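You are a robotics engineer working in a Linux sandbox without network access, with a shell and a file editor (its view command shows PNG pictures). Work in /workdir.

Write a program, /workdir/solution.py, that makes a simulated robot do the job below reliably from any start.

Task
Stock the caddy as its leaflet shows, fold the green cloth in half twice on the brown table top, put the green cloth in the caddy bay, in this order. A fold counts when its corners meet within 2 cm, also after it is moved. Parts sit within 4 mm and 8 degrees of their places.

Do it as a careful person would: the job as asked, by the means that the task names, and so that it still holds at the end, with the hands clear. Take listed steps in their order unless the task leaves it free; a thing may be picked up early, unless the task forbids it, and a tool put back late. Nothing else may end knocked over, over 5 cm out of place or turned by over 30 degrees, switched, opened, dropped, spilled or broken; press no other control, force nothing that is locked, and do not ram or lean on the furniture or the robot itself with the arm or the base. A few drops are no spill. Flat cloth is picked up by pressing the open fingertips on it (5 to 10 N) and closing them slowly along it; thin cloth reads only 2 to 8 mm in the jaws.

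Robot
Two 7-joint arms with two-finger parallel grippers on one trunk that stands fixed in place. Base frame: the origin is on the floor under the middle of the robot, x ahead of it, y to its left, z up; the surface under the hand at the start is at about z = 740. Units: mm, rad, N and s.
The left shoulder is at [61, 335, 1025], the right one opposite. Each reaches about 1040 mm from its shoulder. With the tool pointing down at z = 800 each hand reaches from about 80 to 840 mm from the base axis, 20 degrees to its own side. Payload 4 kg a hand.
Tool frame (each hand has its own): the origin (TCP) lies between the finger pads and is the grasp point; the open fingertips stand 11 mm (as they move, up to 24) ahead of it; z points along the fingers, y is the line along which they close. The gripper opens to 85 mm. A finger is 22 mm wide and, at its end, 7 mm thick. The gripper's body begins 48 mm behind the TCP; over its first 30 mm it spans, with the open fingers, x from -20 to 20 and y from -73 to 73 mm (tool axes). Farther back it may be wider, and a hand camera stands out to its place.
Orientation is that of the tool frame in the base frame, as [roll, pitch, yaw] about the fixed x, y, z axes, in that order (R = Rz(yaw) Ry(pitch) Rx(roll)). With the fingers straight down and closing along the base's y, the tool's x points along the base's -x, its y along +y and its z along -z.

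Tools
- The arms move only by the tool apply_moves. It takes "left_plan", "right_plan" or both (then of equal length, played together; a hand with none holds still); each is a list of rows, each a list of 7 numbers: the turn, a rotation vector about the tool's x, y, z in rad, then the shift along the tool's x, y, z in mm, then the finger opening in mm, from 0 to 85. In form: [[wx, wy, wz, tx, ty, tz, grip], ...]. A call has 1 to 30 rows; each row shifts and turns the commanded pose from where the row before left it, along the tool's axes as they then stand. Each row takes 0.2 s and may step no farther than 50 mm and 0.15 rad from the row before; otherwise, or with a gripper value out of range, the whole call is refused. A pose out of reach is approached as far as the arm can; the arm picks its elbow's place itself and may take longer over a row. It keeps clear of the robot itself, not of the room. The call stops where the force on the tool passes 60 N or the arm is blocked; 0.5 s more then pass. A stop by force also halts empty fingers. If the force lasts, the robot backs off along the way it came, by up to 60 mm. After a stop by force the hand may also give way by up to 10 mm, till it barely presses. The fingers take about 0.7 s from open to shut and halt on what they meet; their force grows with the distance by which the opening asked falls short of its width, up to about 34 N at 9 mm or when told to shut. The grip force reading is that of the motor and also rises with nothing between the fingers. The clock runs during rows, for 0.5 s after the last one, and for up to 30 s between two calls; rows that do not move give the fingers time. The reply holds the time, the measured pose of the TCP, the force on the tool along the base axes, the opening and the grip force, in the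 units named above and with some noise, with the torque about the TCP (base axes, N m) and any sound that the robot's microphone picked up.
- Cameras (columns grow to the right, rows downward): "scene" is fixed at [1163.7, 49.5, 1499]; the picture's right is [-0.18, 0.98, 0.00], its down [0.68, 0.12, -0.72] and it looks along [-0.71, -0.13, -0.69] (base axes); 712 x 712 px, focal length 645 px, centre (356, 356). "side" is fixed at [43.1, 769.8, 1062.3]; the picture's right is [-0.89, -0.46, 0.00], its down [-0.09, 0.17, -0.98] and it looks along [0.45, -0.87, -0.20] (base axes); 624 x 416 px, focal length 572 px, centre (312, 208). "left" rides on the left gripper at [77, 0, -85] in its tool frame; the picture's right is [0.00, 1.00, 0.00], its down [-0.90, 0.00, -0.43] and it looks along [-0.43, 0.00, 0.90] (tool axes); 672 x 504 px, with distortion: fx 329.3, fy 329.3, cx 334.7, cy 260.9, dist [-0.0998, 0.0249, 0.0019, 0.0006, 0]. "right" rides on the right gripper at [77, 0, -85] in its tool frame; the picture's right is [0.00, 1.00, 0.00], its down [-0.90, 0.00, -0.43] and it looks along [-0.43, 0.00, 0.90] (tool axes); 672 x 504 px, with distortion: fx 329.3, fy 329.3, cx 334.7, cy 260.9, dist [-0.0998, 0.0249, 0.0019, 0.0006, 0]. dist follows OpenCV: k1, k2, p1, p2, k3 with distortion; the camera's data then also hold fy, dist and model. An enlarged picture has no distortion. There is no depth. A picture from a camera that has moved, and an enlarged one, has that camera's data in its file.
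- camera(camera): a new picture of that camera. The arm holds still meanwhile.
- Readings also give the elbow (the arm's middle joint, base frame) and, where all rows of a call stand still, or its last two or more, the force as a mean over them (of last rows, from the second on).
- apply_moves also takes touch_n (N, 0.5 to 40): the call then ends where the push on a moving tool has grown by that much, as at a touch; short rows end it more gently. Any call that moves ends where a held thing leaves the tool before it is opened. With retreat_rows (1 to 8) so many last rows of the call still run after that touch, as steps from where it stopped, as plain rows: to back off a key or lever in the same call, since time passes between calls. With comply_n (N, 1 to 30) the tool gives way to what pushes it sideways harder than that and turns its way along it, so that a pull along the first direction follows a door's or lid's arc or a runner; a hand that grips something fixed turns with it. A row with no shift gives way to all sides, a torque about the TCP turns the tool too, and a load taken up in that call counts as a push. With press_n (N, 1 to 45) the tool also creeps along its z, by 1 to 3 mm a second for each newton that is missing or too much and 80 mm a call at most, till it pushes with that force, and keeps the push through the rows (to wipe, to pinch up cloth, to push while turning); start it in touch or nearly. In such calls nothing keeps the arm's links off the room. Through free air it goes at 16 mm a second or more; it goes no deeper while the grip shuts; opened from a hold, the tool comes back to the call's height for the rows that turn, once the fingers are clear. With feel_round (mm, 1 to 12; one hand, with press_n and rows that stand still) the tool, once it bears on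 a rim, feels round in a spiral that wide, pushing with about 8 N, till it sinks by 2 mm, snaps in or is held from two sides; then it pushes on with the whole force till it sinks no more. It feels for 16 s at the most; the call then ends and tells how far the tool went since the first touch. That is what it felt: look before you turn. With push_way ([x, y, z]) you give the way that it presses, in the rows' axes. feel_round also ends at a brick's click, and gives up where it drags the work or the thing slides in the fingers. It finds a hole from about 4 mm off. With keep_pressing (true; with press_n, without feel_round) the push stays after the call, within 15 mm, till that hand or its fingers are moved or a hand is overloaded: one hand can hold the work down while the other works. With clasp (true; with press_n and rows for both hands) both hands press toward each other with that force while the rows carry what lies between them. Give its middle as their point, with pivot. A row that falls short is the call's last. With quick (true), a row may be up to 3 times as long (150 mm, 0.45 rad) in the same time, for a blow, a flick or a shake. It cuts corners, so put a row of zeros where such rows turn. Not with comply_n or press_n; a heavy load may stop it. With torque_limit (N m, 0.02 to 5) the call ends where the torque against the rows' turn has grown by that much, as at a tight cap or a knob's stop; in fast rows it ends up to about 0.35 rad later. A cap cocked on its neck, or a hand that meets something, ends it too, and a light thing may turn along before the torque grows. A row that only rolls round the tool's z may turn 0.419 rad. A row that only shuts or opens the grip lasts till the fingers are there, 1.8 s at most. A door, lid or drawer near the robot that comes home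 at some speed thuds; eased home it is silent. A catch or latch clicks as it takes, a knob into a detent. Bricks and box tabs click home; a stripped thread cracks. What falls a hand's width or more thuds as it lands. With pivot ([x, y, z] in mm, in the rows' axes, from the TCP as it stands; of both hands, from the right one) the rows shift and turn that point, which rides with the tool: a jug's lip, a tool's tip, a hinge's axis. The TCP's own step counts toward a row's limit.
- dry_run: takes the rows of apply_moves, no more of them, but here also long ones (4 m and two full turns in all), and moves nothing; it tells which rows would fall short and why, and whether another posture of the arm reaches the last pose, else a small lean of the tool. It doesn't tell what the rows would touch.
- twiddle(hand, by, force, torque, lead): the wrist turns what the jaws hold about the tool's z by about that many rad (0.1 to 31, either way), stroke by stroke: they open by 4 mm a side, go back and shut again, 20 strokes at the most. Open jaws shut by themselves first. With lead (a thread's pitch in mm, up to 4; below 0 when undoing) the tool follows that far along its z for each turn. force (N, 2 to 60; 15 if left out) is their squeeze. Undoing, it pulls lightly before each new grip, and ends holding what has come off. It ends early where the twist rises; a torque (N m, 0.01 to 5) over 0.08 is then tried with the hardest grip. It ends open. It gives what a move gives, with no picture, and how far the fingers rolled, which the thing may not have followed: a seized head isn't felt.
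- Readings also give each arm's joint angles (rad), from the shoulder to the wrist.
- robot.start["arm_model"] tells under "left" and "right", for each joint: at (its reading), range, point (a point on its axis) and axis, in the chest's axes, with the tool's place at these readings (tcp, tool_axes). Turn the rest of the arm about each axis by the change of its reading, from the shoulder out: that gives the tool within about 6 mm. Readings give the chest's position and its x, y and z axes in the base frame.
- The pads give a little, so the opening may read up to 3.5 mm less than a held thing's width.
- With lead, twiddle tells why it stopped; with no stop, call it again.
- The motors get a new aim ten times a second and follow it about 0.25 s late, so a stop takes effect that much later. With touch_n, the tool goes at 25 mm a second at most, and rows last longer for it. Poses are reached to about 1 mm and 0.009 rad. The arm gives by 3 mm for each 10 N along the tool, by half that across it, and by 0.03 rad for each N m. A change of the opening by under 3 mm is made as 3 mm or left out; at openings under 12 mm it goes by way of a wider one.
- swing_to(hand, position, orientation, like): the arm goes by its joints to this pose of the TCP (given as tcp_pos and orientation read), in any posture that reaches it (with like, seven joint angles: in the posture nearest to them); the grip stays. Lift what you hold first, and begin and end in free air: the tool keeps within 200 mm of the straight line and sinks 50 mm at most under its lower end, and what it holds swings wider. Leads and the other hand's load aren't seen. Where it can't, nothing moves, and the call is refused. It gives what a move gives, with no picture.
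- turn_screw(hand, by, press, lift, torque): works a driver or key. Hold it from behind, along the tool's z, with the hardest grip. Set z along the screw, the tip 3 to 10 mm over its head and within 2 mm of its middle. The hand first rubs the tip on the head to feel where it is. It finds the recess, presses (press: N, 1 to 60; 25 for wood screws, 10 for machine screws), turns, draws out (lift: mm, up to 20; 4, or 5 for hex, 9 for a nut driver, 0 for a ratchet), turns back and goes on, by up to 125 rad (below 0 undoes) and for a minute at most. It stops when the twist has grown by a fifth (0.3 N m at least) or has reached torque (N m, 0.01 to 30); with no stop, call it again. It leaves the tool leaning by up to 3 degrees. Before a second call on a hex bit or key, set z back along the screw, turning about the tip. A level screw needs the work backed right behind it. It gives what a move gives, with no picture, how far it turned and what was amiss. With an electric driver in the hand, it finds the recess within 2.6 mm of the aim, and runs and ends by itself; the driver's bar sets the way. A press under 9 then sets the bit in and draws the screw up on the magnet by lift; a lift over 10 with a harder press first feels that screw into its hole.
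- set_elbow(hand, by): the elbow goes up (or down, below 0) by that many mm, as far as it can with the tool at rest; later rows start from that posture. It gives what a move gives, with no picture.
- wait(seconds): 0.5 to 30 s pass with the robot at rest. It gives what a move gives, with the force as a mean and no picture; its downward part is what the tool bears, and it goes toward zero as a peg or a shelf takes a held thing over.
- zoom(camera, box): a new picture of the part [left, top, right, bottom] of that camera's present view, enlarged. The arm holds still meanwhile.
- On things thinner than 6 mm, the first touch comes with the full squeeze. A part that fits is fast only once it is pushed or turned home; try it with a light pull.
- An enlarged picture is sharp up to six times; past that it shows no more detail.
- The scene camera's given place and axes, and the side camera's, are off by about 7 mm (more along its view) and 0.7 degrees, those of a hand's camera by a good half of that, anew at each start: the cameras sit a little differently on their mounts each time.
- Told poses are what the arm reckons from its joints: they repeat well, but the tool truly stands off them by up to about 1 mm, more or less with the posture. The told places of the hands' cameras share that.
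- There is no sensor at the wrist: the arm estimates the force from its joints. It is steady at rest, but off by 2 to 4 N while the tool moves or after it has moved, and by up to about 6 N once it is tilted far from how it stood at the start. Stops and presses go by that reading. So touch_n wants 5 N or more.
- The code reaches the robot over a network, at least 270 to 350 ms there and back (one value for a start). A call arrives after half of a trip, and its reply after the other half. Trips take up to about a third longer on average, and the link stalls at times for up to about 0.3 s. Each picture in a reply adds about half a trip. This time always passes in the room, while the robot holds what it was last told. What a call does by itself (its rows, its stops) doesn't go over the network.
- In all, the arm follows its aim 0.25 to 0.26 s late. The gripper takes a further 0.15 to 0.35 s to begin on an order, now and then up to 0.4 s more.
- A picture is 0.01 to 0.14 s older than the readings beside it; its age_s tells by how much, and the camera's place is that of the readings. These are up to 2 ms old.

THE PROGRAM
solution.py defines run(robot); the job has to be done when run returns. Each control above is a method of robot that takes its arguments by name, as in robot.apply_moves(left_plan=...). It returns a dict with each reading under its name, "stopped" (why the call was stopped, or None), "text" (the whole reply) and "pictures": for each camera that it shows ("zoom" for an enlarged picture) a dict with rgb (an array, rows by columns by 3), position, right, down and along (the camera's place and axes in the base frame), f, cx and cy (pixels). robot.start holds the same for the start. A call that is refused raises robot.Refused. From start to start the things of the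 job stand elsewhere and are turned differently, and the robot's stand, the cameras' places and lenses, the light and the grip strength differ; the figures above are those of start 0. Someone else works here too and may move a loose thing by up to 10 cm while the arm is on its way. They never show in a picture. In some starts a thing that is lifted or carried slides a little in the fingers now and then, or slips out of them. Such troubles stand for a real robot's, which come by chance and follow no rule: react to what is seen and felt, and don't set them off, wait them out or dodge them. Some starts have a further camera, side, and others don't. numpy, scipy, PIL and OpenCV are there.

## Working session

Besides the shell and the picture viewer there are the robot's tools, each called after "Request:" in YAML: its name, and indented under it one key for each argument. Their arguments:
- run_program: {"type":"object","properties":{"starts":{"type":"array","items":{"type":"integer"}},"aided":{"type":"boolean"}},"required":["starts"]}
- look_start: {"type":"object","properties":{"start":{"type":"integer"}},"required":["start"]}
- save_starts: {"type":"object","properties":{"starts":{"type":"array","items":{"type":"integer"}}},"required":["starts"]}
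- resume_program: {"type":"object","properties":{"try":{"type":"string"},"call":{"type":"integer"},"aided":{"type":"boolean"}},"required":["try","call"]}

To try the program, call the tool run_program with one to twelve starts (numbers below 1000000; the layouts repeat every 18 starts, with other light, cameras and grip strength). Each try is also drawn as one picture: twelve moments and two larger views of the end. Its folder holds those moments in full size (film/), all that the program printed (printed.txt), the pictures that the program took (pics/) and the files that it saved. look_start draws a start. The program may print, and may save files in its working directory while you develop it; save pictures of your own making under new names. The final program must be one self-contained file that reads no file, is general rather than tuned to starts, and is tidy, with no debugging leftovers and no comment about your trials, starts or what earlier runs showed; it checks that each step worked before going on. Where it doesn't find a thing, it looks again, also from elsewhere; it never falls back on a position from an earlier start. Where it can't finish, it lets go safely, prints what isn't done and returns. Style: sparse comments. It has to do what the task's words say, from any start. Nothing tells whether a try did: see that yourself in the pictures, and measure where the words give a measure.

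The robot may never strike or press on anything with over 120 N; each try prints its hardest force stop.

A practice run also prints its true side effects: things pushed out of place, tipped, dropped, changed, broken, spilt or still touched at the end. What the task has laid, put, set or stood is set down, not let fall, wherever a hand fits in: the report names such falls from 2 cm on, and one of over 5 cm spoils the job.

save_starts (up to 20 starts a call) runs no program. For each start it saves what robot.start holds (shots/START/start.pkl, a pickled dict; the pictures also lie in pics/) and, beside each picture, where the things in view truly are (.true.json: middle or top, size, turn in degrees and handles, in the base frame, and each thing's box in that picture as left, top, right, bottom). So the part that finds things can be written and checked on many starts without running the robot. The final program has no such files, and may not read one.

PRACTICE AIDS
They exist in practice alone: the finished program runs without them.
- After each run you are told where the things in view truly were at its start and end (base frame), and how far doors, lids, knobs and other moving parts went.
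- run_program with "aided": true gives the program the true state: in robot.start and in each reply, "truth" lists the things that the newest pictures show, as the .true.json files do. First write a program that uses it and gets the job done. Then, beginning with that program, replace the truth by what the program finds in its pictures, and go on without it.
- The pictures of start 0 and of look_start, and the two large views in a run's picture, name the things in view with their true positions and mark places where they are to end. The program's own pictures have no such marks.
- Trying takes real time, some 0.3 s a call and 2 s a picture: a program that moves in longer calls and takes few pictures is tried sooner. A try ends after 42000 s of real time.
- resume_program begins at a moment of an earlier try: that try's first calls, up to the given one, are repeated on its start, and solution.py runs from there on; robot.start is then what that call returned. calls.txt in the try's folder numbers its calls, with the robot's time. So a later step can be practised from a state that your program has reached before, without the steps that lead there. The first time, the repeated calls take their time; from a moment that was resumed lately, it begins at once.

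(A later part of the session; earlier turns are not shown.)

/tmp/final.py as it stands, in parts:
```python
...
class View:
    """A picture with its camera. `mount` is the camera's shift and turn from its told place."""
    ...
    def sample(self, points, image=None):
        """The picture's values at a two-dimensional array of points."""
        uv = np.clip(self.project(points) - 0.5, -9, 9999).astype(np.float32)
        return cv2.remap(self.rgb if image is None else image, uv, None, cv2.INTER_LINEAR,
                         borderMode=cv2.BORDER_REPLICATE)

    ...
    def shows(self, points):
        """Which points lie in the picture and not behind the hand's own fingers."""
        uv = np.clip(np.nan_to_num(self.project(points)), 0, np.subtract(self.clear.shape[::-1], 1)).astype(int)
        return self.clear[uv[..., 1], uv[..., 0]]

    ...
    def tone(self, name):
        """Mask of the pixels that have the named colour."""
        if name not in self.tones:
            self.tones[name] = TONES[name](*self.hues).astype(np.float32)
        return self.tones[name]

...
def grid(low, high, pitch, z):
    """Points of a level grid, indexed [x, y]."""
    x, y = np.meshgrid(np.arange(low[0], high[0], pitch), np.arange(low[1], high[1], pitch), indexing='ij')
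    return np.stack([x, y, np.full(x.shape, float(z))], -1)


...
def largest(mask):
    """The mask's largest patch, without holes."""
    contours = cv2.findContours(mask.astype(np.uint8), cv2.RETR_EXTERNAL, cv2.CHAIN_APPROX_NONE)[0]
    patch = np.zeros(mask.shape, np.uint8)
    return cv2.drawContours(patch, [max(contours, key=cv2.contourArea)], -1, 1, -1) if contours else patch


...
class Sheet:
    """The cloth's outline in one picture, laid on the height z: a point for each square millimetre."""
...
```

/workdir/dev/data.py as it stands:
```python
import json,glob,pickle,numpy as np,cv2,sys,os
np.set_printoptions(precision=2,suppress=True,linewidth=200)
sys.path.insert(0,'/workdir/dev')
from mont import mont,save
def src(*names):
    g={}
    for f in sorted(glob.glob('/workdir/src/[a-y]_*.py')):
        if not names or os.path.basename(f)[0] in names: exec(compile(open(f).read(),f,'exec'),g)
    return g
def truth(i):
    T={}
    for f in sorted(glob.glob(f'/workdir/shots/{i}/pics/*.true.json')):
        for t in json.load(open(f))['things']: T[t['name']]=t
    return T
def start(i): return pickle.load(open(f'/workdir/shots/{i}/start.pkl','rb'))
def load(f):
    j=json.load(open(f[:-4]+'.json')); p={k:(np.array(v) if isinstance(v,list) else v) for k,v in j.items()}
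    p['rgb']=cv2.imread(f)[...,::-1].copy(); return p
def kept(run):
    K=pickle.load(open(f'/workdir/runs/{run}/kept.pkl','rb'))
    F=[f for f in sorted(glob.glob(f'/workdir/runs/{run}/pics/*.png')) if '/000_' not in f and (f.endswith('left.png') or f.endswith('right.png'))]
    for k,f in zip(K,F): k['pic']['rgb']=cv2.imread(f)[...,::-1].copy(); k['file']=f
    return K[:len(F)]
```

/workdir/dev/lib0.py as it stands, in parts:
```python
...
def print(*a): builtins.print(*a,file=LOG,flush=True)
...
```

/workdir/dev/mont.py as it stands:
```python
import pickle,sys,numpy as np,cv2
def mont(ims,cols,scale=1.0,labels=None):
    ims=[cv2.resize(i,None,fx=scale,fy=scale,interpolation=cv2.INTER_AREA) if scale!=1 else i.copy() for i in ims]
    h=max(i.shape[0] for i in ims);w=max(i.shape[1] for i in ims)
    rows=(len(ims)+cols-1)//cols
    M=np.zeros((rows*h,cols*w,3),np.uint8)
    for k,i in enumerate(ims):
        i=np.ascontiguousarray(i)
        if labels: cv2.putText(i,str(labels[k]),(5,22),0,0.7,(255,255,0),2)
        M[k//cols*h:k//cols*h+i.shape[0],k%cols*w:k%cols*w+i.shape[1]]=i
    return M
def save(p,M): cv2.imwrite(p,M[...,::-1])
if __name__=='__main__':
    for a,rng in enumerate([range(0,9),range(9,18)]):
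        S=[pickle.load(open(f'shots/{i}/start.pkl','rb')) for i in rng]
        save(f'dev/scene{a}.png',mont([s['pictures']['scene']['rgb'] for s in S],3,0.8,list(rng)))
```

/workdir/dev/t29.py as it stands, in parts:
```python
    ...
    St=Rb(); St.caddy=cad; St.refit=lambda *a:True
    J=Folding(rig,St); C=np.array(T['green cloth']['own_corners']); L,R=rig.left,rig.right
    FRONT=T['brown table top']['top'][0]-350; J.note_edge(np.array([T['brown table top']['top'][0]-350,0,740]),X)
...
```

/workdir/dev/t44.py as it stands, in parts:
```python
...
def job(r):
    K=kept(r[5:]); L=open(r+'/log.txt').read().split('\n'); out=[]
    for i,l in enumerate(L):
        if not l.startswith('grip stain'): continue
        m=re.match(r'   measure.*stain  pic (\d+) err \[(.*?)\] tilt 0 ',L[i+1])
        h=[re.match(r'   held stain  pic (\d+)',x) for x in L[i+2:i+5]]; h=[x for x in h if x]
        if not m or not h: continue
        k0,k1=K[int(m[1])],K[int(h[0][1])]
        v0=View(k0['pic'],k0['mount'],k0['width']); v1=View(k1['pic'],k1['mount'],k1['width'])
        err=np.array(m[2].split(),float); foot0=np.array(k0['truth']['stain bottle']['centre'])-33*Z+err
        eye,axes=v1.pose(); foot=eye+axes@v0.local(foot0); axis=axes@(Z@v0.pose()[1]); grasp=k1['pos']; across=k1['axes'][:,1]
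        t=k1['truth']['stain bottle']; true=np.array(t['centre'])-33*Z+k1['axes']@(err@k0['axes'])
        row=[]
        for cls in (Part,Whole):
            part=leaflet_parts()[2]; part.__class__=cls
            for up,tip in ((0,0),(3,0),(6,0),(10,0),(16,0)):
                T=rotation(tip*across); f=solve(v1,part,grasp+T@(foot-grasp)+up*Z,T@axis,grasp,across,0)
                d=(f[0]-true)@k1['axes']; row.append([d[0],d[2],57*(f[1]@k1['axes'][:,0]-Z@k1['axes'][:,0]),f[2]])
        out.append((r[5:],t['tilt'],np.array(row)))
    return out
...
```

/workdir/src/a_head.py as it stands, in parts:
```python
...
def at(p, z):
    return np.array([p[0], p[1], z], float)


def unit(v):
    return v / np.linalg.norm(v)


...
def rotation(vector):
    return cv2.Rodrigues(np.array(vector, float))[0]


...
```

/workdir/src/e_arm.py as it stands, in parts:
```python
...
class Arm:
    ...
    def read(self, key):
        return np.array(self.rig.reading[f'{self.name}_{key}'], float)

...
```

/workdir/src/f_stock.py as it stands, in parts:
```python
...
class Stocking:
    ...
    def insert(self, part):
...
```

View /workdir/dev/a.png

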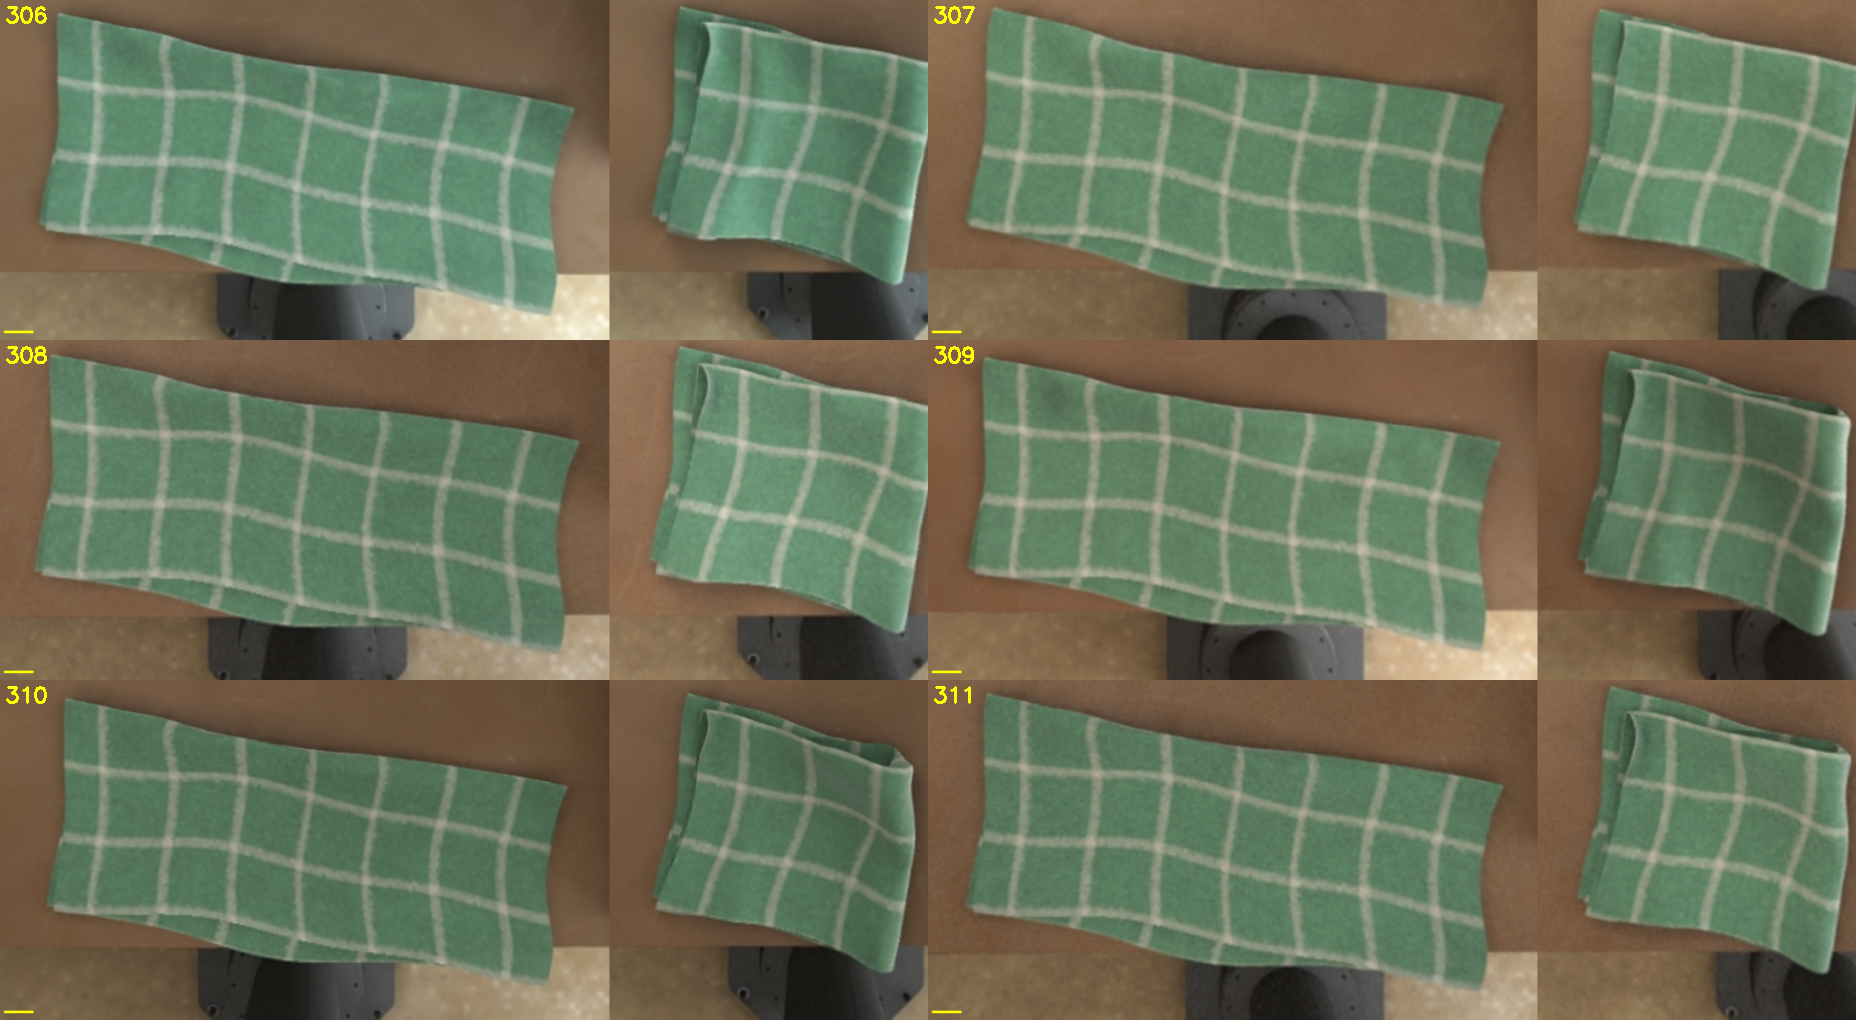

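View /workdir/dev/b.png

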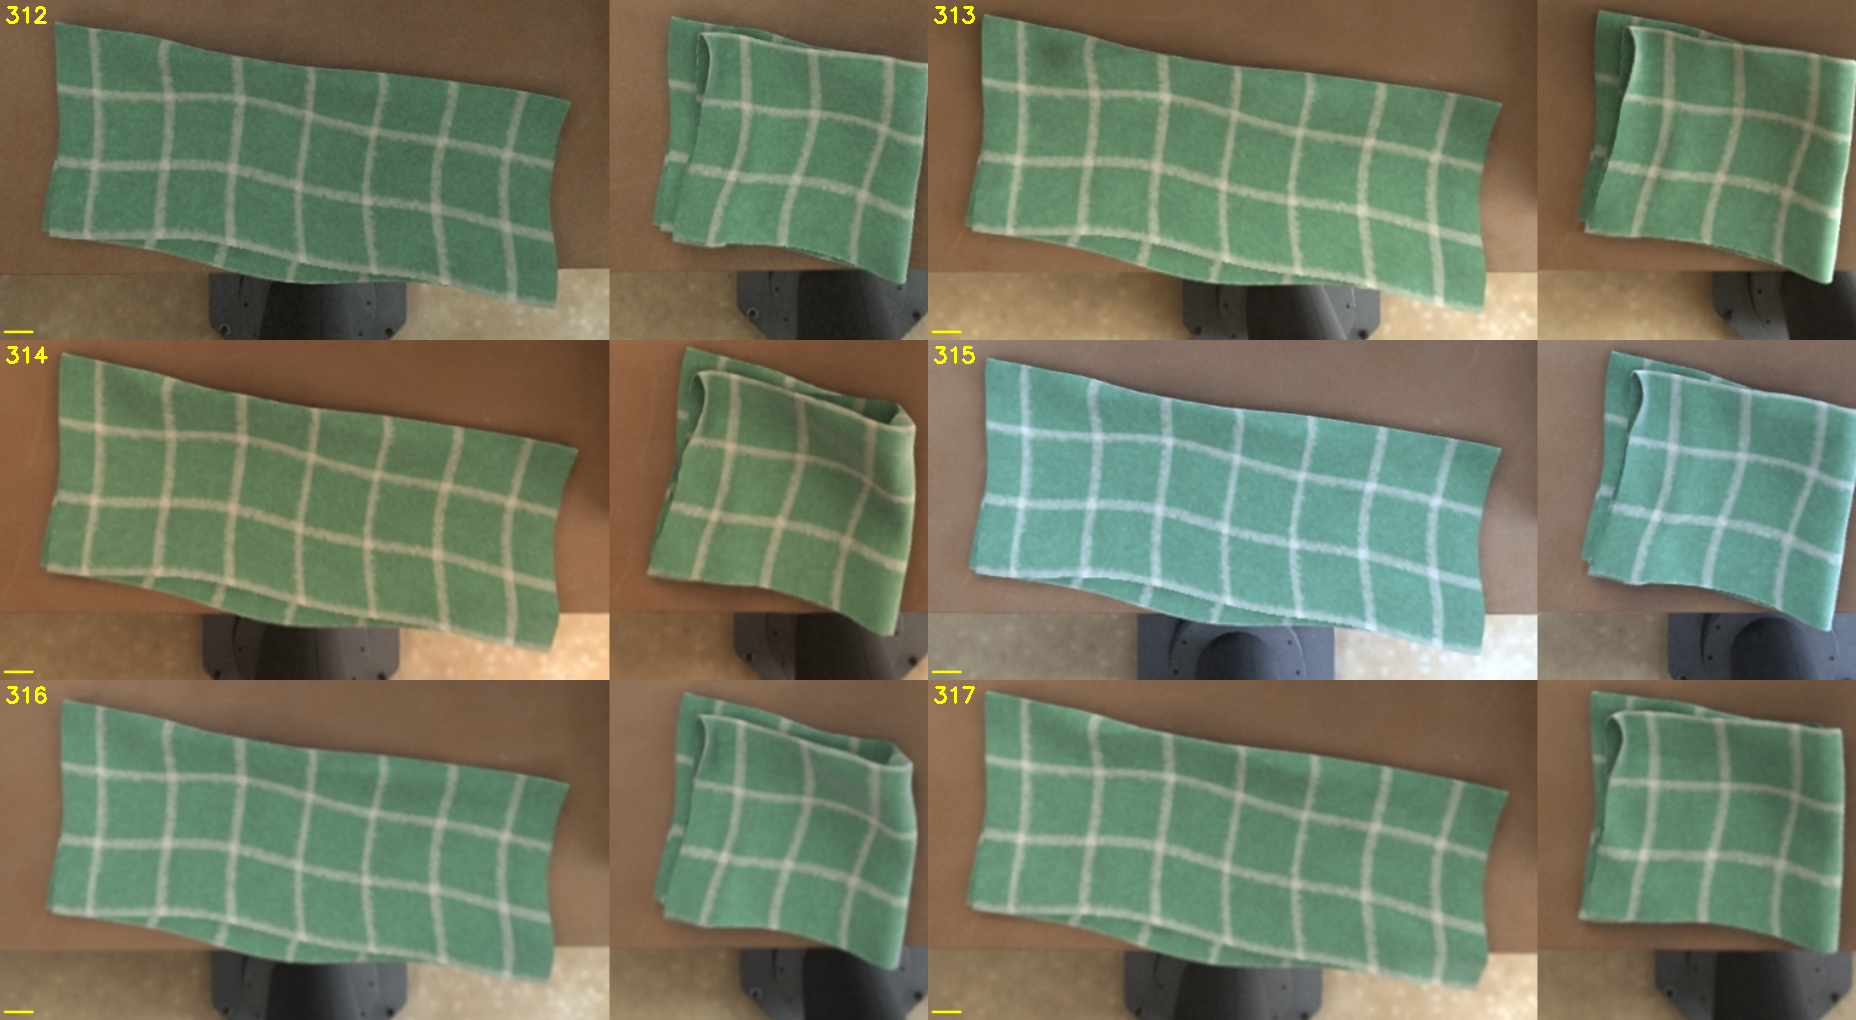

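```bash
cd /workdir && cat > dev/t46.py <<'EOF'
import sys,re,ast; sys.path.insert(0,'dev')
from data import *
np.set_printoptions(precision=0,suppress=True,linewidth=220)
for pat in sys.argv[1:]:
  for r in sorted(glob.glob(f'runs/{pat}_*')):
    try: K=pickle.load(open(r+'/kept.pkl','rb'))
    except Exception: continue
    L=open(r+'/log.txt').read(); var=re.search(r'VAR.*',L); var=var[0][4:60] if var else ''
    m1=re.search(r'fold1 (\[\[.*?\]\])',L); m2=re.search(r'fold2 (\[\[.*?\]\])',L)
    if not m2: print(r[5:],var,'no fold2'); continue
    C1=np.array(ast.literal_eval(m1[1]),float); C=np.array(ast.literal_eval(m2[1]),float)
    ac=(C1[2:].mean(0)-C1[:2].mean(0)); ac[2]=0; ac/=np.linalg.norm(ac); A=np.array([np.cross(ac,[0,0,1]),ac,[0,0,1]]).T
    E=np.array(K[-1]['truth']['green cloth']['own_corners']); Ab=np.array([[0,-1,0],[1,0,0],[0,0,1]]).T
    def rep(C,A):
        D=(C-C[2:].mean(0))@A
        return f"top{(D[:2].mean(0))} 1-0{D[1]-D[0]} 2-3{D[2]-D[3]} max {max(np.linalg.norm(a-b) for a in C for b in C):.0f}"
    print(r[5:8],r[-3:],var,'|',rep(C,A),'|',rep(E,Ab))
print(K[-1]['truth']['green cloth'])
EOF
python3 dev/t46.py 025 030 031
```

```text
025 216  | top[-5.  7.  4.] 1-0[ 3. -5.  9.] 2-3[ 2.  6. -1.] max 13 | top[ 1. 10.  1.] 1-0[ 6. -7.  4.] 2-3[-2.  6. -2.] max 16
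025 217  | top[-8.  5.  4.] 1-0[ 4. -2.  6.] 2-3[ 2.  4. -1.] max 13 | top[-2. 10.  2.] 1-0[ 6. -3.  5.] 2-3[-2.  4. -2.] max 14
025 218  | top[-2.  0.  2.] 1-0[ 4. -3.  4.] 2-3[ 3.  8. -1.] max 8 | top[6. 6. 2.] 1-0[  2. -11.   5.] 2-3[ 0.  5. -2.] max 15
025 219  | top[-7. -5.  5.] 1-0[4. 2. 3.] 2-3[ 2.  7. -1.] max 14 | top[ 3. -8. 10.] 1-0[2. 1. 6.] 2-3[-6.  3. -4.] max 19
025 220  | top[-2.  7.  1.] 1-0[ 3. -4.  3.] 2-3[ 2.  6. -1.] max 12 | top[ 5. 10.  1.] 1-0[ 6. -7.  4.] 2-3[-2.  6. -2.] max 16
025 221  | top[-1.  5.  2.] 1-0[ 3. -6.  3.] 2-3[ 3.  7. -1.] max 11 | top[5. 6. 2.] 1-0[  3. -11.   5.] 2-3[-1.  6. -2.] max 15
025 222  | top[-2. -5.  3.] 1-0[ 4. -2.  5.] 2-3[ 3.  6. -1.] max 11 | top[10. 11.  2.] 1-0[ 7. -9.  7.] 2-3[-2.  3. -2.] max 18
025 223  | top[-8. 10.  1.] 1-0[ 0. -8.  3.] 2-3[ 4.  7. -1.] max 18 | top[-4. 10.  1.] 1-0[  3. -12.   4.] 2-3[-1.  7. -2.] max 20
025 224  | top[-10.  -1.   2.] 1-0[5. 3. 5.] 2-3[ 3.  8. -1.] max 16 | top[26. 30. 14.] 1-0[-37. -29.   4.] 2-3[2. 8. 1.] max 68
025 225  | top[ 2. -1.  3.] 1-0[6. 1. 3.] 2-3[ 2.  6. -1.] max 7 | top[14. 14.  2.] 1-0[ 8. -7.  6.] 2-3[-1.  6. -2.] max 22
025 226  | top[-4.  1.  2.] 1-0[ 3. -6.  5.] 2-3[ 3.  6. -1.] max 8 | top[4. 8. 1.] 1-0[  2. -13.   4.] 2-3[-1.  4. -2.] max 16
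025 227  | top[-3. -3.  3.] 1-0[ 8. -1.  3.] 2-3[ 2.  6. -1.] max 10 | top[4. 8. 2.] 1-0[ 8. -9.  6.] 2-3[-1.  4. -2.] max 14
030 234 0 {'far': 31, 'extra': 6} | top[-5. -6.  4.] 1-0[ 3. -6.  2.] 2-3[ 4.  7. -1.] max 14 | top[ 6. -0.  4.] 1-0[  5. -10.   2.] 2-3[ 0.  5. -1.] max 12
030 235 1 {'far': 20, 'extra': 6} | top[ 5. -4.  3.] 1-0[24. -3.  5.] 2-3[ 2.  2. -1.] max 24 | top[12.  0.  4.] 1-0[25. -1.  3.] 2-3[ 0.  2. -1.] max 26
030 236 2 {'far': 31, 'extra': 15} | top[-9.  1.  1.] 1-0[ 6. -4.  3.] 2-3[ 3.  7. -1.] max 13 | top[-3.  3.  2.] 1-0[  5. -11.   5.] 2-3[-1.  7. -1.] max 13
030 237 3 {'far': 20, 'extra': 15} | top[-8. -1.  2.] 1-0[ 6. -4.  5.] 2-3[ 3.  6. -1.] max 13 | top[0. 1. 4.] 1-0[ 9. -6.  2.] 2-3[-1.  6. -1.] max 11
030 238 4 {'far': 31, 'extra': 6} | top[-3. -7.  3.] 1-0[ 5. -0.  5.] 2-3[ 1.  6. -1.] max 12 | top[ 2. -2.  2.] 1-0[ 2. -8.  3.] 2-3[ 0.  6. -2.] max 11
030 239 5 {'far': 20, 'extra': 6} | top[-12.  -5.   1.] 1-0[ 2. -7.  3.] 2-3[ 3.  6. -1.] max 17 | top[-6. -4.  4.] 1-0[  4. -10.   2.] 2-3[-1.  5. -1.] max 12
030 246 12 {'far': 31, 'extra': 15} | top[-3.  2.  3.] 1-0[ 6. -2.  3.] 2-3[ 2.  6. -1.] max 8 | top[4. 8. 2.] 1-0[ 5. -6.  5.] 2-3[-2.  3. -2.] max 13
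030 247 13 {'far': 20, 'extra': 15} | top[-3. -7.  4.] 1-0[ 5. -4.  4.] 2-3[ 2.  6. -1.] max 14 | top[4. 0. 3.] 1-0[  6. -10.   4.] 2-3[-1.  4. -2.] max 12
030 248 14 {'far': 31, 'extra': 6} | top[-7. -3.  3.] 1-0[ 5. -4.  3.] 2-3[ 3.  7. -1.] max 11 | top[ 0. -2.  4.] 1-0[ 8. -8.  2.] 2-3[ 0.  5. -1.] max 11
030 249 15 {'far': 20, 'extra': 6} | top[ -7. -13.   3.] 1-0[ 5. -2.  2.] 2-3[ 1.  5. -2.] max 18 | top[ 1. -8.  4.] 1-0[11. -3.  3.] 2-3[-1.  4. -2.] max 15
030 250 16 {'far': 31, 'extra': 15} | top[-5. -6.  3.] 1-0[8. 0. 5.] 2-3[ 2.  7. -1.] max 14 | top[5. 5. 2.] 1-0[  4. -13.   3.] 2-3[ 0.  5. -2.] max 14
030 251 17 {'far': 20, 'extra': 15} | top[-6. -6.  3.] 1-0[ 4. -4.  5.] 2-3[ 3.  6. -1.] max 14 | top[2. 0. 4.] 1-0[ 7. -9.  2.] 2-3[ 0.  6. -1.] max 12
031 252 0 {'extra': 40, 'out': 12} | top[ -4. -13.   4.] 1-0[9. 3. 6.] 2-3[ 2.  7. -1.] max 21 | top[ 1. -8.  4.] 1-0[  7. -10.   4.] 2-3[-1.  4. -2.] max 17
031 253 1 {'extra': 40, 'out': 12} | top[-7. -8.  2.] 1-0[8. 4. 2.] 2-3[ 2.  4. -1.] max 17 | top[0. 4. 3.] 1-0[6. 2. 2.] 2-3[-1.  5. -2.] max 8
031 254 2 {'extra': 27, 'out': 12} | top[-1.  3.  2.] 1-0[ 7. -5.  3.] 2-3[ 3.  8. -1.] max 10 | top[ 9. 10.  2.] 1-0[  7. -11.   5.] 2-3[-1.  4. -2.] max 18
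031 255 3 {'extra': 40, 'out': 5} | top[ -9. -14.   4.] 1-0[9. 6. 6.] 2-3[ 2.  6. -1.] max 25 | top[1. 6. 7.] 1-0[  6. -11.  16.] 2-3[-2.  7. -2.] max 20
031 258 6 {'extra': 27, 'out': 5} | top[ 0. -1.  4.] 1-0[8. 0. 2.] 2-3[ 1.  6. -1.] max 8 | top[ 8. 11.  2.] 1-0[13. -8.  5.] 2-3[-1.  6. -2.] max 18
031 259 7 {'extra': 40, 'out': 12} | top[-1. -4.  3.] 1-0[10.  1.  3.] 2-3[ 1.  5. -1.] max 10 | top[10. 12.  2.] 1-0[  5. -16.   7.] 2-3[-1.  5. -2.] max 23
031 260 8 {'extra': 27, 'out': 12} | top[-2. -1.  2.] 1-0[7. 0. 3.] 2-3[ 2.  6. -1.] max 8 | top[ 4. 10.  2.] 1-0[ 8. -8.  5.] 2-3[-3.  5. -2.] max 16
031 261 9 {'extra': 40, 'out': 5} | top[-5. -5.  2.] 1-0[7. 0. 4.] 2-3[ 2.  6. -1.] max 13 | top[0. 0. 3.] 1-0[ 6. -1.  2.] 2-3[ 0.  8. -2.] max 8
031 262 10 {'extra': 27, 'out': 5} | top[-6.  2.  3.] 1-0[ 8. -2.  7.] 2-3[ 3.  8. -1.] max 12 | top[ 2. 11.  2.] 1-0[10. -6.  5.] 2-3[-2.  6. -2.] max 18
031 263 11 {'extra': 40, 'out': 12} | top[-5. -9.  2.] 1-0[6. 4. 2.] 2-3[ 2.  5. -1.] max 16 | top[ 0. -2.  2.] 1-0[6. 5. 2.] 2-3[ 0.  6. -1.] max 9
031 271 1 {'extra': 27, 'out': 5} | top[-5. -8.  3.] 1-0[8. 1. 3.] 2-3[ 2.  3. -1.] max 14 | top[2. 0. 3.] 1-0[ 8. -2.  2.] 2-3[ 0.  4. -2.] max 8
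031 289 1 {'extra': 40, 'out': 12} | top[-6. -9.  3.] 1-0[9. 2. 1.] 2-3[ 1.  3. -1.] max 17 | top[-4. -4.  3.] 1-0[9. 7. 2.] 2-3[-2.  4. -2.] max 13
{'name': 'green cloth', 'centre': [668.0, -222.0, 756.0], 'corners': [[580.0, -164.0, 748.0], [611.0, -307.0, 753.0], [764.0, -282.0, 747.0], [720.0, -128.0, 750.0]], 'top_z': 780.0, 'own_corners': [[720.0, -128.0, 750.0], [727.0, -137.0, 752.0], [730.0, -135.0, 747.0], [726.0, -137.0, 749.0]], 'lies_open': 0.24}
```

```bash
cd /workdir && cat > dev/t47.py <<'EOF'
import sys; sys.path.insert(0,'dev')
from data import *
g=src(); g['note']=lambda *a:None; globals().update(g)
ims=[];lab=[]
for r in sorted(glob.glob(f'runs/{sys.argv[1]}_*')):
    v=View(load(sorted(glob.glob(r+'/pics/*right.png'))[-1]),None,85)
    cells=grid((300,-600),(900,0),3,752); gr=largest((v.sample(cells,v.tone('green'))*v.shows(cells))>0.5); M=cells[gr>0].mean(0)
    a,b=np.meshgrid(np.arange(120,-120,-0.55),np.arange(120,-120,-0.55),indexing='ij')
    im=v.sample(at(M,752)-a[...,None]*Y+b[...,None]*X).astype(np.uint8).copy()
    cv2.line(im,(5,425),(41,425),(255,255,0),2)
    ims.append(im); lab.append(r[-3:])
save('dev/a.png',mont(ims,4,1,lab))
EOF
python3 dev/t47.py 032
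```

```text
(no output)
```

View /workdir/dev/a.png

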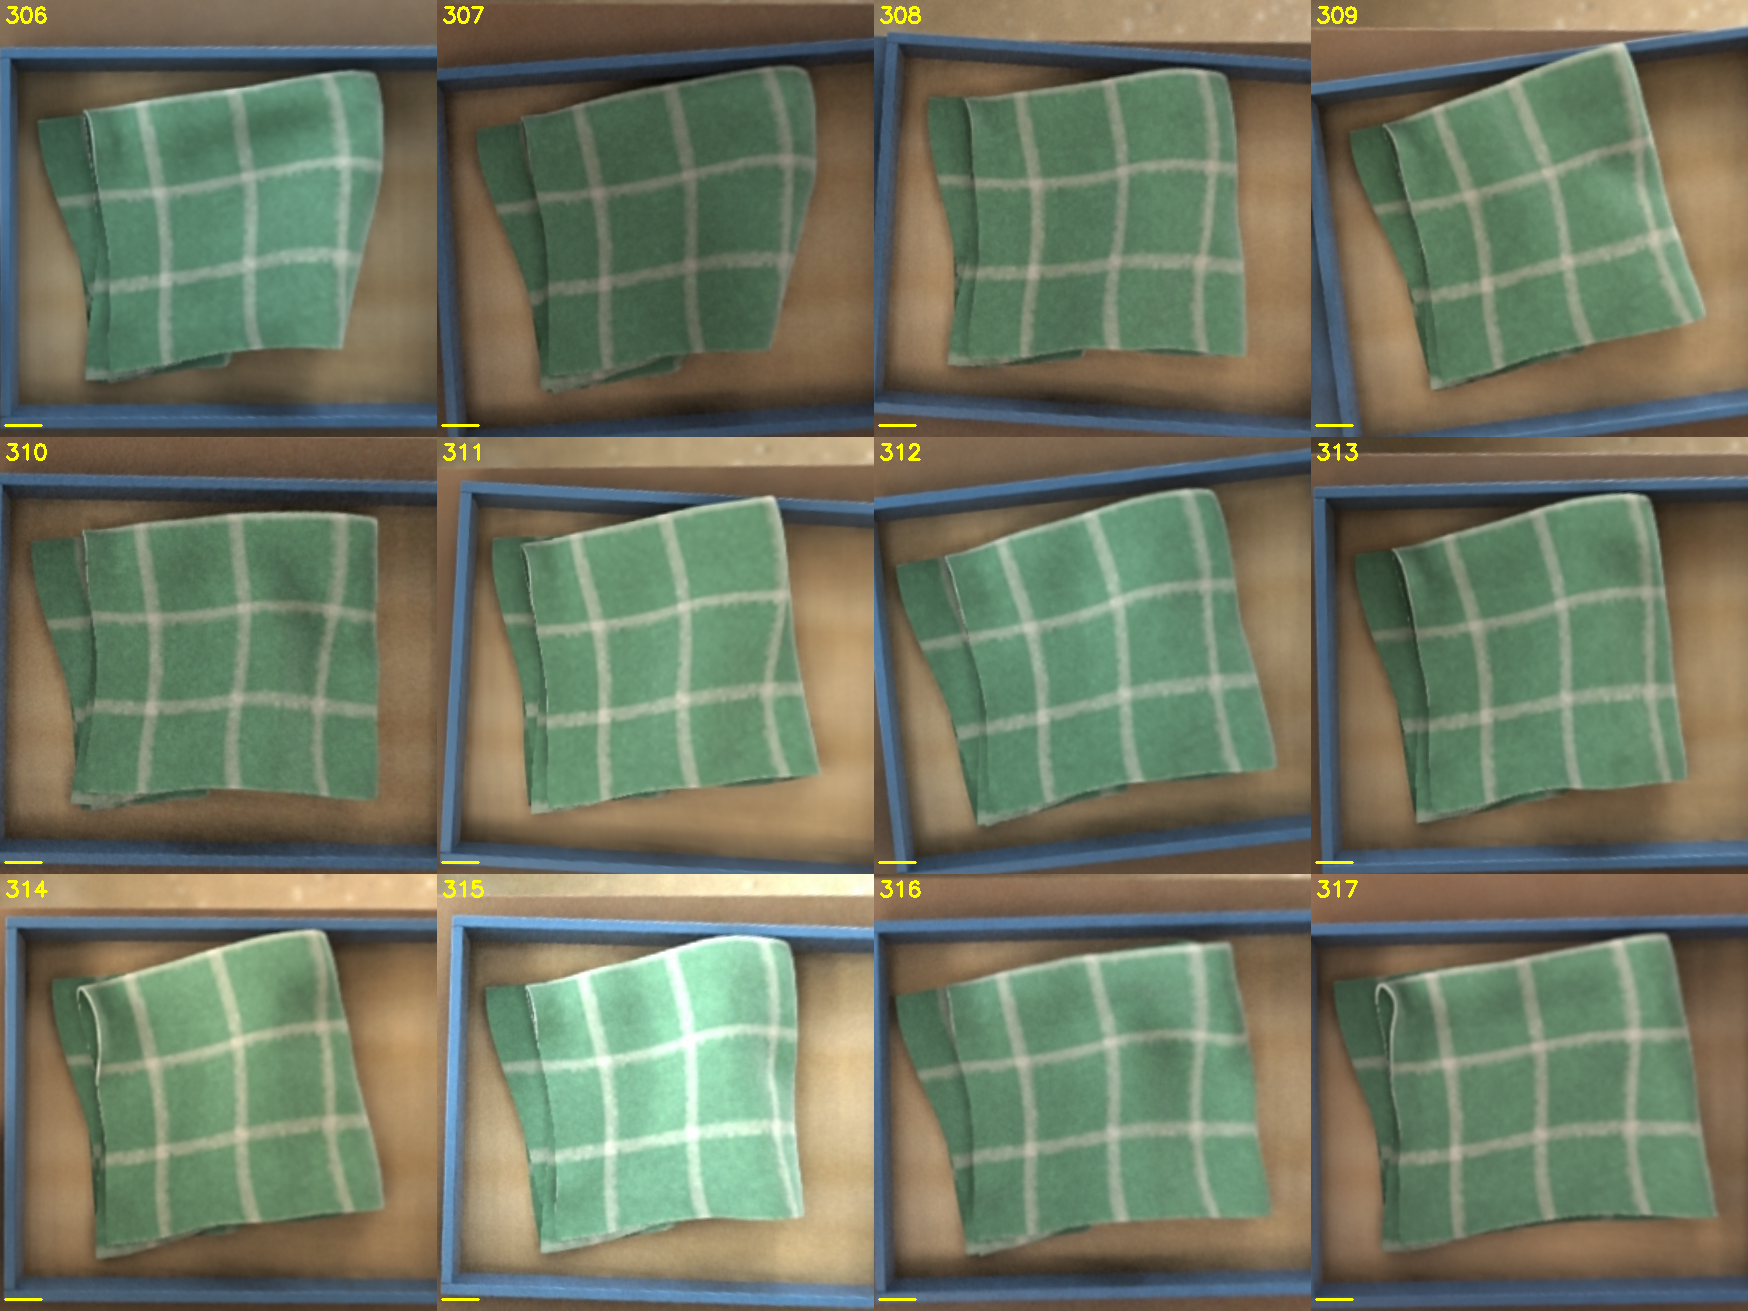

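```bash
cd /workdir && cat > dev/t48.py <<'EOF'
import sys; sys.path.insert(0,'dev')
from data import *
np.set_printoptions(precision=1,suppress=True,linewidth=220)
g=src(); g['note']=lambda *a:None; globals().update(g)
ims=[]
for r in sorted(glob.glob('runs/030_*')):
    K=kept(r[5:]); Ls=[k for k in K if k['hand']=='left']; k=Ls[0]; v=View(k['pic'],Ls[-1]['mount'],85)
    C=np.array(k['truth']['green cloth']['own_corners']); M=at(C.mean(0),741.5)
    ac=unit(at(C[2:].mean(0)-C[:2].mean(0),0)); inw=np.cross(ac,Z)
    s=Sheet(v,M); P=(s.points-M)@np.array([inw,ac]).T; D=(C-M)@np.array([inw,ac]).T
    prof=lambda ax,t,sg:sg*np.max(sg*P[abs(P[:,1-ax]-t)<1.5,ax])
    print(r[-3:],D.ravel()); 
    ts=(-140,-100,-50,-20,0,20,50,100,140)
    print('   left',np.array([prof(1,t,1) for t in ts]),'right',np.array([prof(1,t,-1) for t in ts]))
    ts=(-170,-120,-60,0,60,120,170)
    print('   far',np.array([prof(0,t,1) for t in ts]),'near',np.array([prof(0,t,-1) for t in ts]))
    a,b=np.meshgrid(np.arange(180,-180,-0.5),np.arange(210,-210,-0.5),indexing='ij')
    im=v.sample(M+a[...,None]*inw+b[...,None]*ac).astype(np.uint8).copy()
    cv2.polylines(im,[np.array([[(210-q[1])*2,(180-q[0])*2] for q in D]).astype(np.int32)],True,(255,0,0),1)
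    cv2.line(im,(0,360),(840,360),(255,0,0),1); cv2.line(im,(420,0),(420,720),(255,0,0),1)
    ims.append(im)
    if len(ims)==4: break
save('dev/a.png',np.hstack([ims[0],ims[2]]))
EOF
python3 dev/t48.py; sed -n '/^fold1/,$p' runs/030_start251/log.txt | cut -c1-200
```

```text
234 [-152.5 -185.9  152.5 -179.2  152.5  185.9 -152.5  179.2]
   left [181.  181.9 189.  193.6 194.1 191.5 186.2 182.3 183.1] right [-184.1 -174.3 -168.2 -171.5 -173.  -173.6 -172.  -175.9 -183. ]
   far [150.8 149.7 153.4 163.1 159.8 156.4 157.3] near [-154.3 -147.4 -142.7 -141.1 -137.4 -141.7 -148.8]
235 [-129.6 -191.8  129.6 -164.6  151.9  184.  -151.9  172.5]
   left [175.3 177.5 188.3 194.2 194.1 193.1 188.  186.6 188.6] right [  97.9 -187.6 -169.7 -164.9 -164.9 -164.  -161.  -154.3 -171.6]
   far [142.3 145.5 150.7 155.9 161.9 155.4 154.5] near [-128.4 -126.2 -130.  -134.8 -134.4 -144.4 -152.3]
236 [-152.5 -185.7  152.5 -178.6  152.5  185.7 -152.5  178.6]
   left [181.4 182.6 190.7 196.1 196.2 194.1 188.9 186.1 187.3] right [-184.6 -174.7 -166.5 -168.7 -170.  -171.4 -169.1 -172.4 -179. ]
   far [153.4 151.8 153.6 162.7 159.5 154.3 154.9] near [-153.  -146.6 -142.5 -141.9 -138.3 -143.  -151.7]
237 [-152.6 -186.1  152.6 -178.4  152.1  185.7 -152.1  178.9]
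   left [179.9 182.1 191.1 195.5 195.1 192.7 187.  186.  187.2] right [-186.1 -175.  -167.  -169.6 -171.1 -171.5 -170.1 -172.1 -178.9]
   far [151.6 150.6 151.8 156.  157.2 151.5 152.5] near [-153.5 -147.5 -144.3 -144.1 -140.8 -146.6 -153.6]
fold1 [[301, -210, 739], [307, -203, 735], [364, 157, 741], [361, 151, 742]] [ 10   7 366 365 372 358] 755.0 0.54 t 278.8 wall 2066
seen 2 55371 [-27.8  53.8 123.8  44.  182.2 407.2  30.6 416.6]
STEP fold it again t 287.8 wall 2110
seen 2 55309 [-27.9  53.8 123.8  44.4 182.1 407.7  31.  416.6]
  overhang 26.0 0.01
  unmoved 2630 0.996217 0.0
  jaws 2.8 21.5 [-2.6 -2.3  1.6] [ 0.3 -0.4  0.9] [-28.5  55.7 -23.5  62.7  31.5 421.7  28.5 415.7] [ -7.1  77.8 745.5]
clamped [[304, -209, 757], [309, -202, 752], [364, 157, 741], [361, 151, 742]] [ 10   7 365 363 371 357] 757.0 0.54 t 307.4 wall 2281
pinch left [ 441.4 -179.8  765.6] F [-2.6 -3.4 11. ] w 11.2 21.8
down [[366, 143, 770], [371, 141, 769], [369, 156, 741], [365, 151, 742]] [ 5  6 29 32 32 29] 772.0 0.27 t 325.6 wall 2795
fold2 [[359, 151, 742], [362, 146, 747], [369, 156, 741], [365, 151, 742]] [ 8  6  6 14 11  8] 772.0 0.28 t 333.4 wall 2976
seen 4 28815 [-14.9 236.4 147.1 219.9 185.5 401.5  29.8 414.8]
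STEP lay it in the bay t 350.2 wall 3046
seen 4 28786 [-14.6 236.1 146.9 219.7 185.6 401.3  29.5 414.8]
  overhang -20.5 -0.23
  slide [-46.5  -0.   -0. ] z 754.9 [-1.4  0.7  4. ]
  slid [ 0.8 -0.6 -0.3] [ 0.2 -1.2  5.3]
pushed [[306, 155, 735], [308, 150, 743], [312, 158, 734], [310, 152, 735]] [10  6  5 13  7  8] 772.0 0.27 t 363.9 wall 3183
seen 4 29040 [-32.2 234.4 128.8 250.  129.9 435.8 -22.3 417.6]
  overhang 28.0 -0.0
  unmoved 2797 0.99152654 0.0
  jaws 4.5 22.3 [-2.4 -2.8  2. ] [ 0.2 -0.7  0.7] [-25.5 421.7 -22.5 415.7 -22.5 421.7 -22.5 415.7] [ -1.5 367.6 745.5]
clamped [[307, 157, 755], [310, 151, 758], [310, 157, 747], [310, 151, 751]] [ 7  7  8 13  9  7] 772.0 0.27 t 387.1 wall 3327
hung [[451, 128, 986], [455, 121, 982], [443, 126, 978], [450, 122, 981]] [ 9  9  8 14 11  5] 986.0 0.1 t 394.3 wall 3487
  caddy [-0.1 -0.3  0. ]
over [[644, -480, 987], [637, -484, 983], [642, -470, 979], [639, -480, 982]] [ 9 11  7 15 13  5] 988.0 0.09 t 402.9 wall 3683
laid [[665, -304, 782], [656, -324, 785], [658, -295, 767], [659, -307, 776]] [22 15  9 34 19 19] 785.0 0.23 t 410.4 wall 3836
  force [-2.7 -1.6  0.4]
bay [[663, -286, 750], [654, -293, 752], [661, -287, 747], [655, -287, 748]] [12  6  8 10  4  7] 777.0 0.25 t 415.5 wall 3927
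inbay 25030 1.0 [-77.6 -99.8   8. ] [110.5  76.5   8. ]
```

View /workdir/dev/a.png

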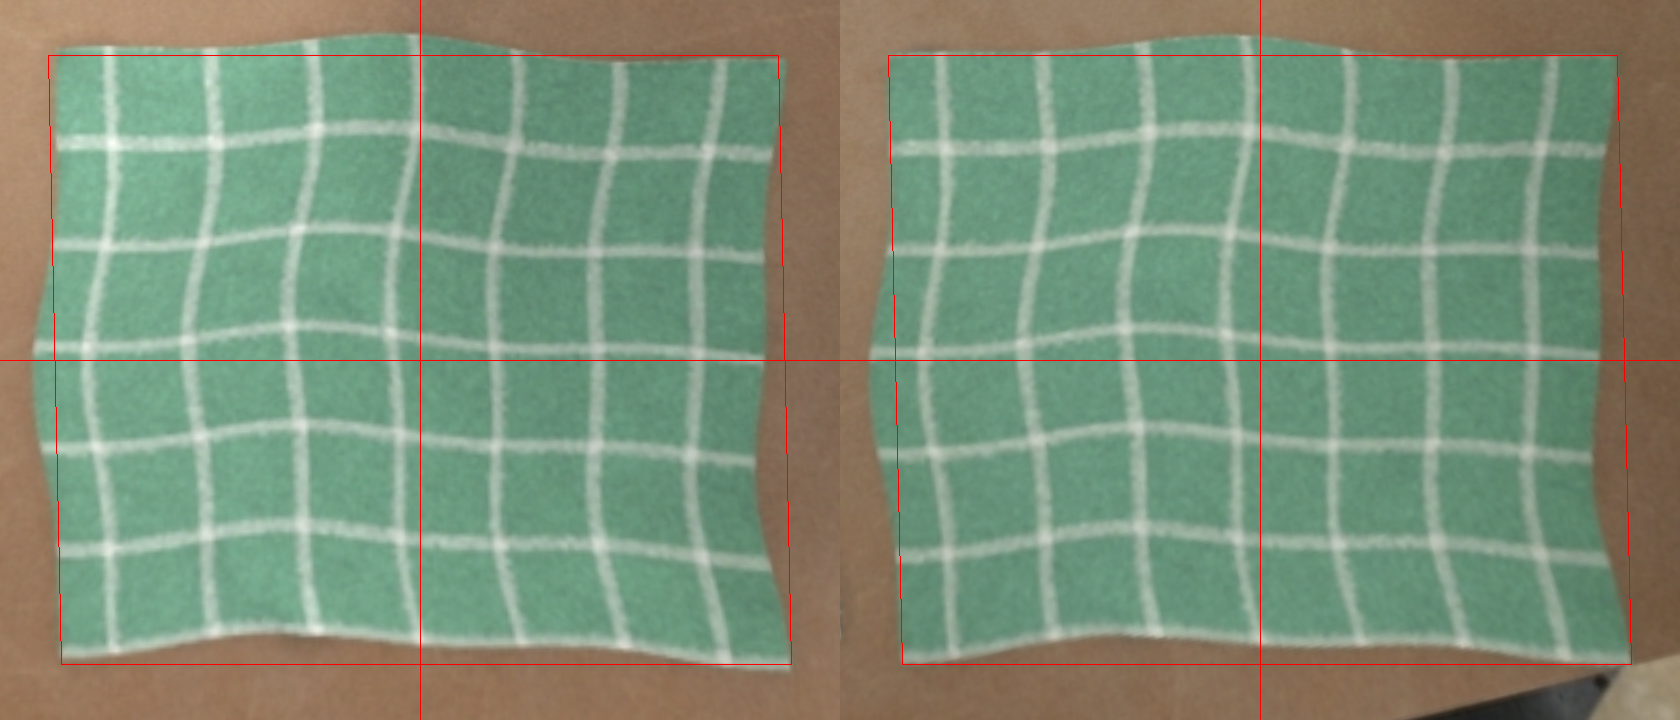

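```bash
cd /workdir && cat > dev/t49.py <<'EOF'
import sys; sys.path.insert(0,'dev')
from data import *
g=src(); g['note']=lambda *a:None; globals().update(g)
rows=[]
for r in sorted(sum((glob.glob(f'runs/{p}_*') for p in sys.argv[1:]),[])):
    try: K=kept(r[5:])
    except Exception: continue
    k=K[-1]; c=k['truth']['green cloth']; E=np.array(c['own_corners'])
    if k['hand']!='right' or E[:,1].max()>-100: continue
    gap=max(np.linalg.norm(a-b) for a in E for b in E)
    if gap>30: continue
    v=View(k['pic'],k['mount'],85); O=E[2:].mean(0); Q=np.array(c['corners']); 
    far=max(Q,key=lambda q:(q-O)@[0.8,-0.6,0]); inw=unit(at(far-O,0)); inw=rotation(-0.07*Z)@inw; ac=np.cross(Z,inw)
    d=E[:2].mean(0)-O
    a,b=np.meshgrid(np.arange(25,-35,-0.25),np.arange(15,-45,-0.25),indexing='ij')
    im=v.sample(at(far,754)+a[...,None]*inw+b[...,None]*ac); im=np.clip(im*130/np.median(im[...,1]),0,255).astype(np.uint8).copy()
    for t in range(0,5): cv2.line(im,(60+40*t,0),(60+40*t,14),(255,255,0),1)
    cv2.circle(im,(60,100),80,(255,255,0),1); cv2.circle(im,(60,100),2,(255,0,0),-1)
    cv2.putText(im,f'{r[-3:]} b{d@inw:.0f} a{d@ac:.0f} g{gap:.0f}',(4,232),0,0.6,(255,255,255),2)
    rows.append((d@ac-0.82*d@inw,im))
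rows.sort(key=lambda t:t[0]); print(len(rows))
save('dev/a.png',mont([r[1] for r in rows],7,1))
EOF
python3 dev/t49.py 025 030 031
```

```text
34
```

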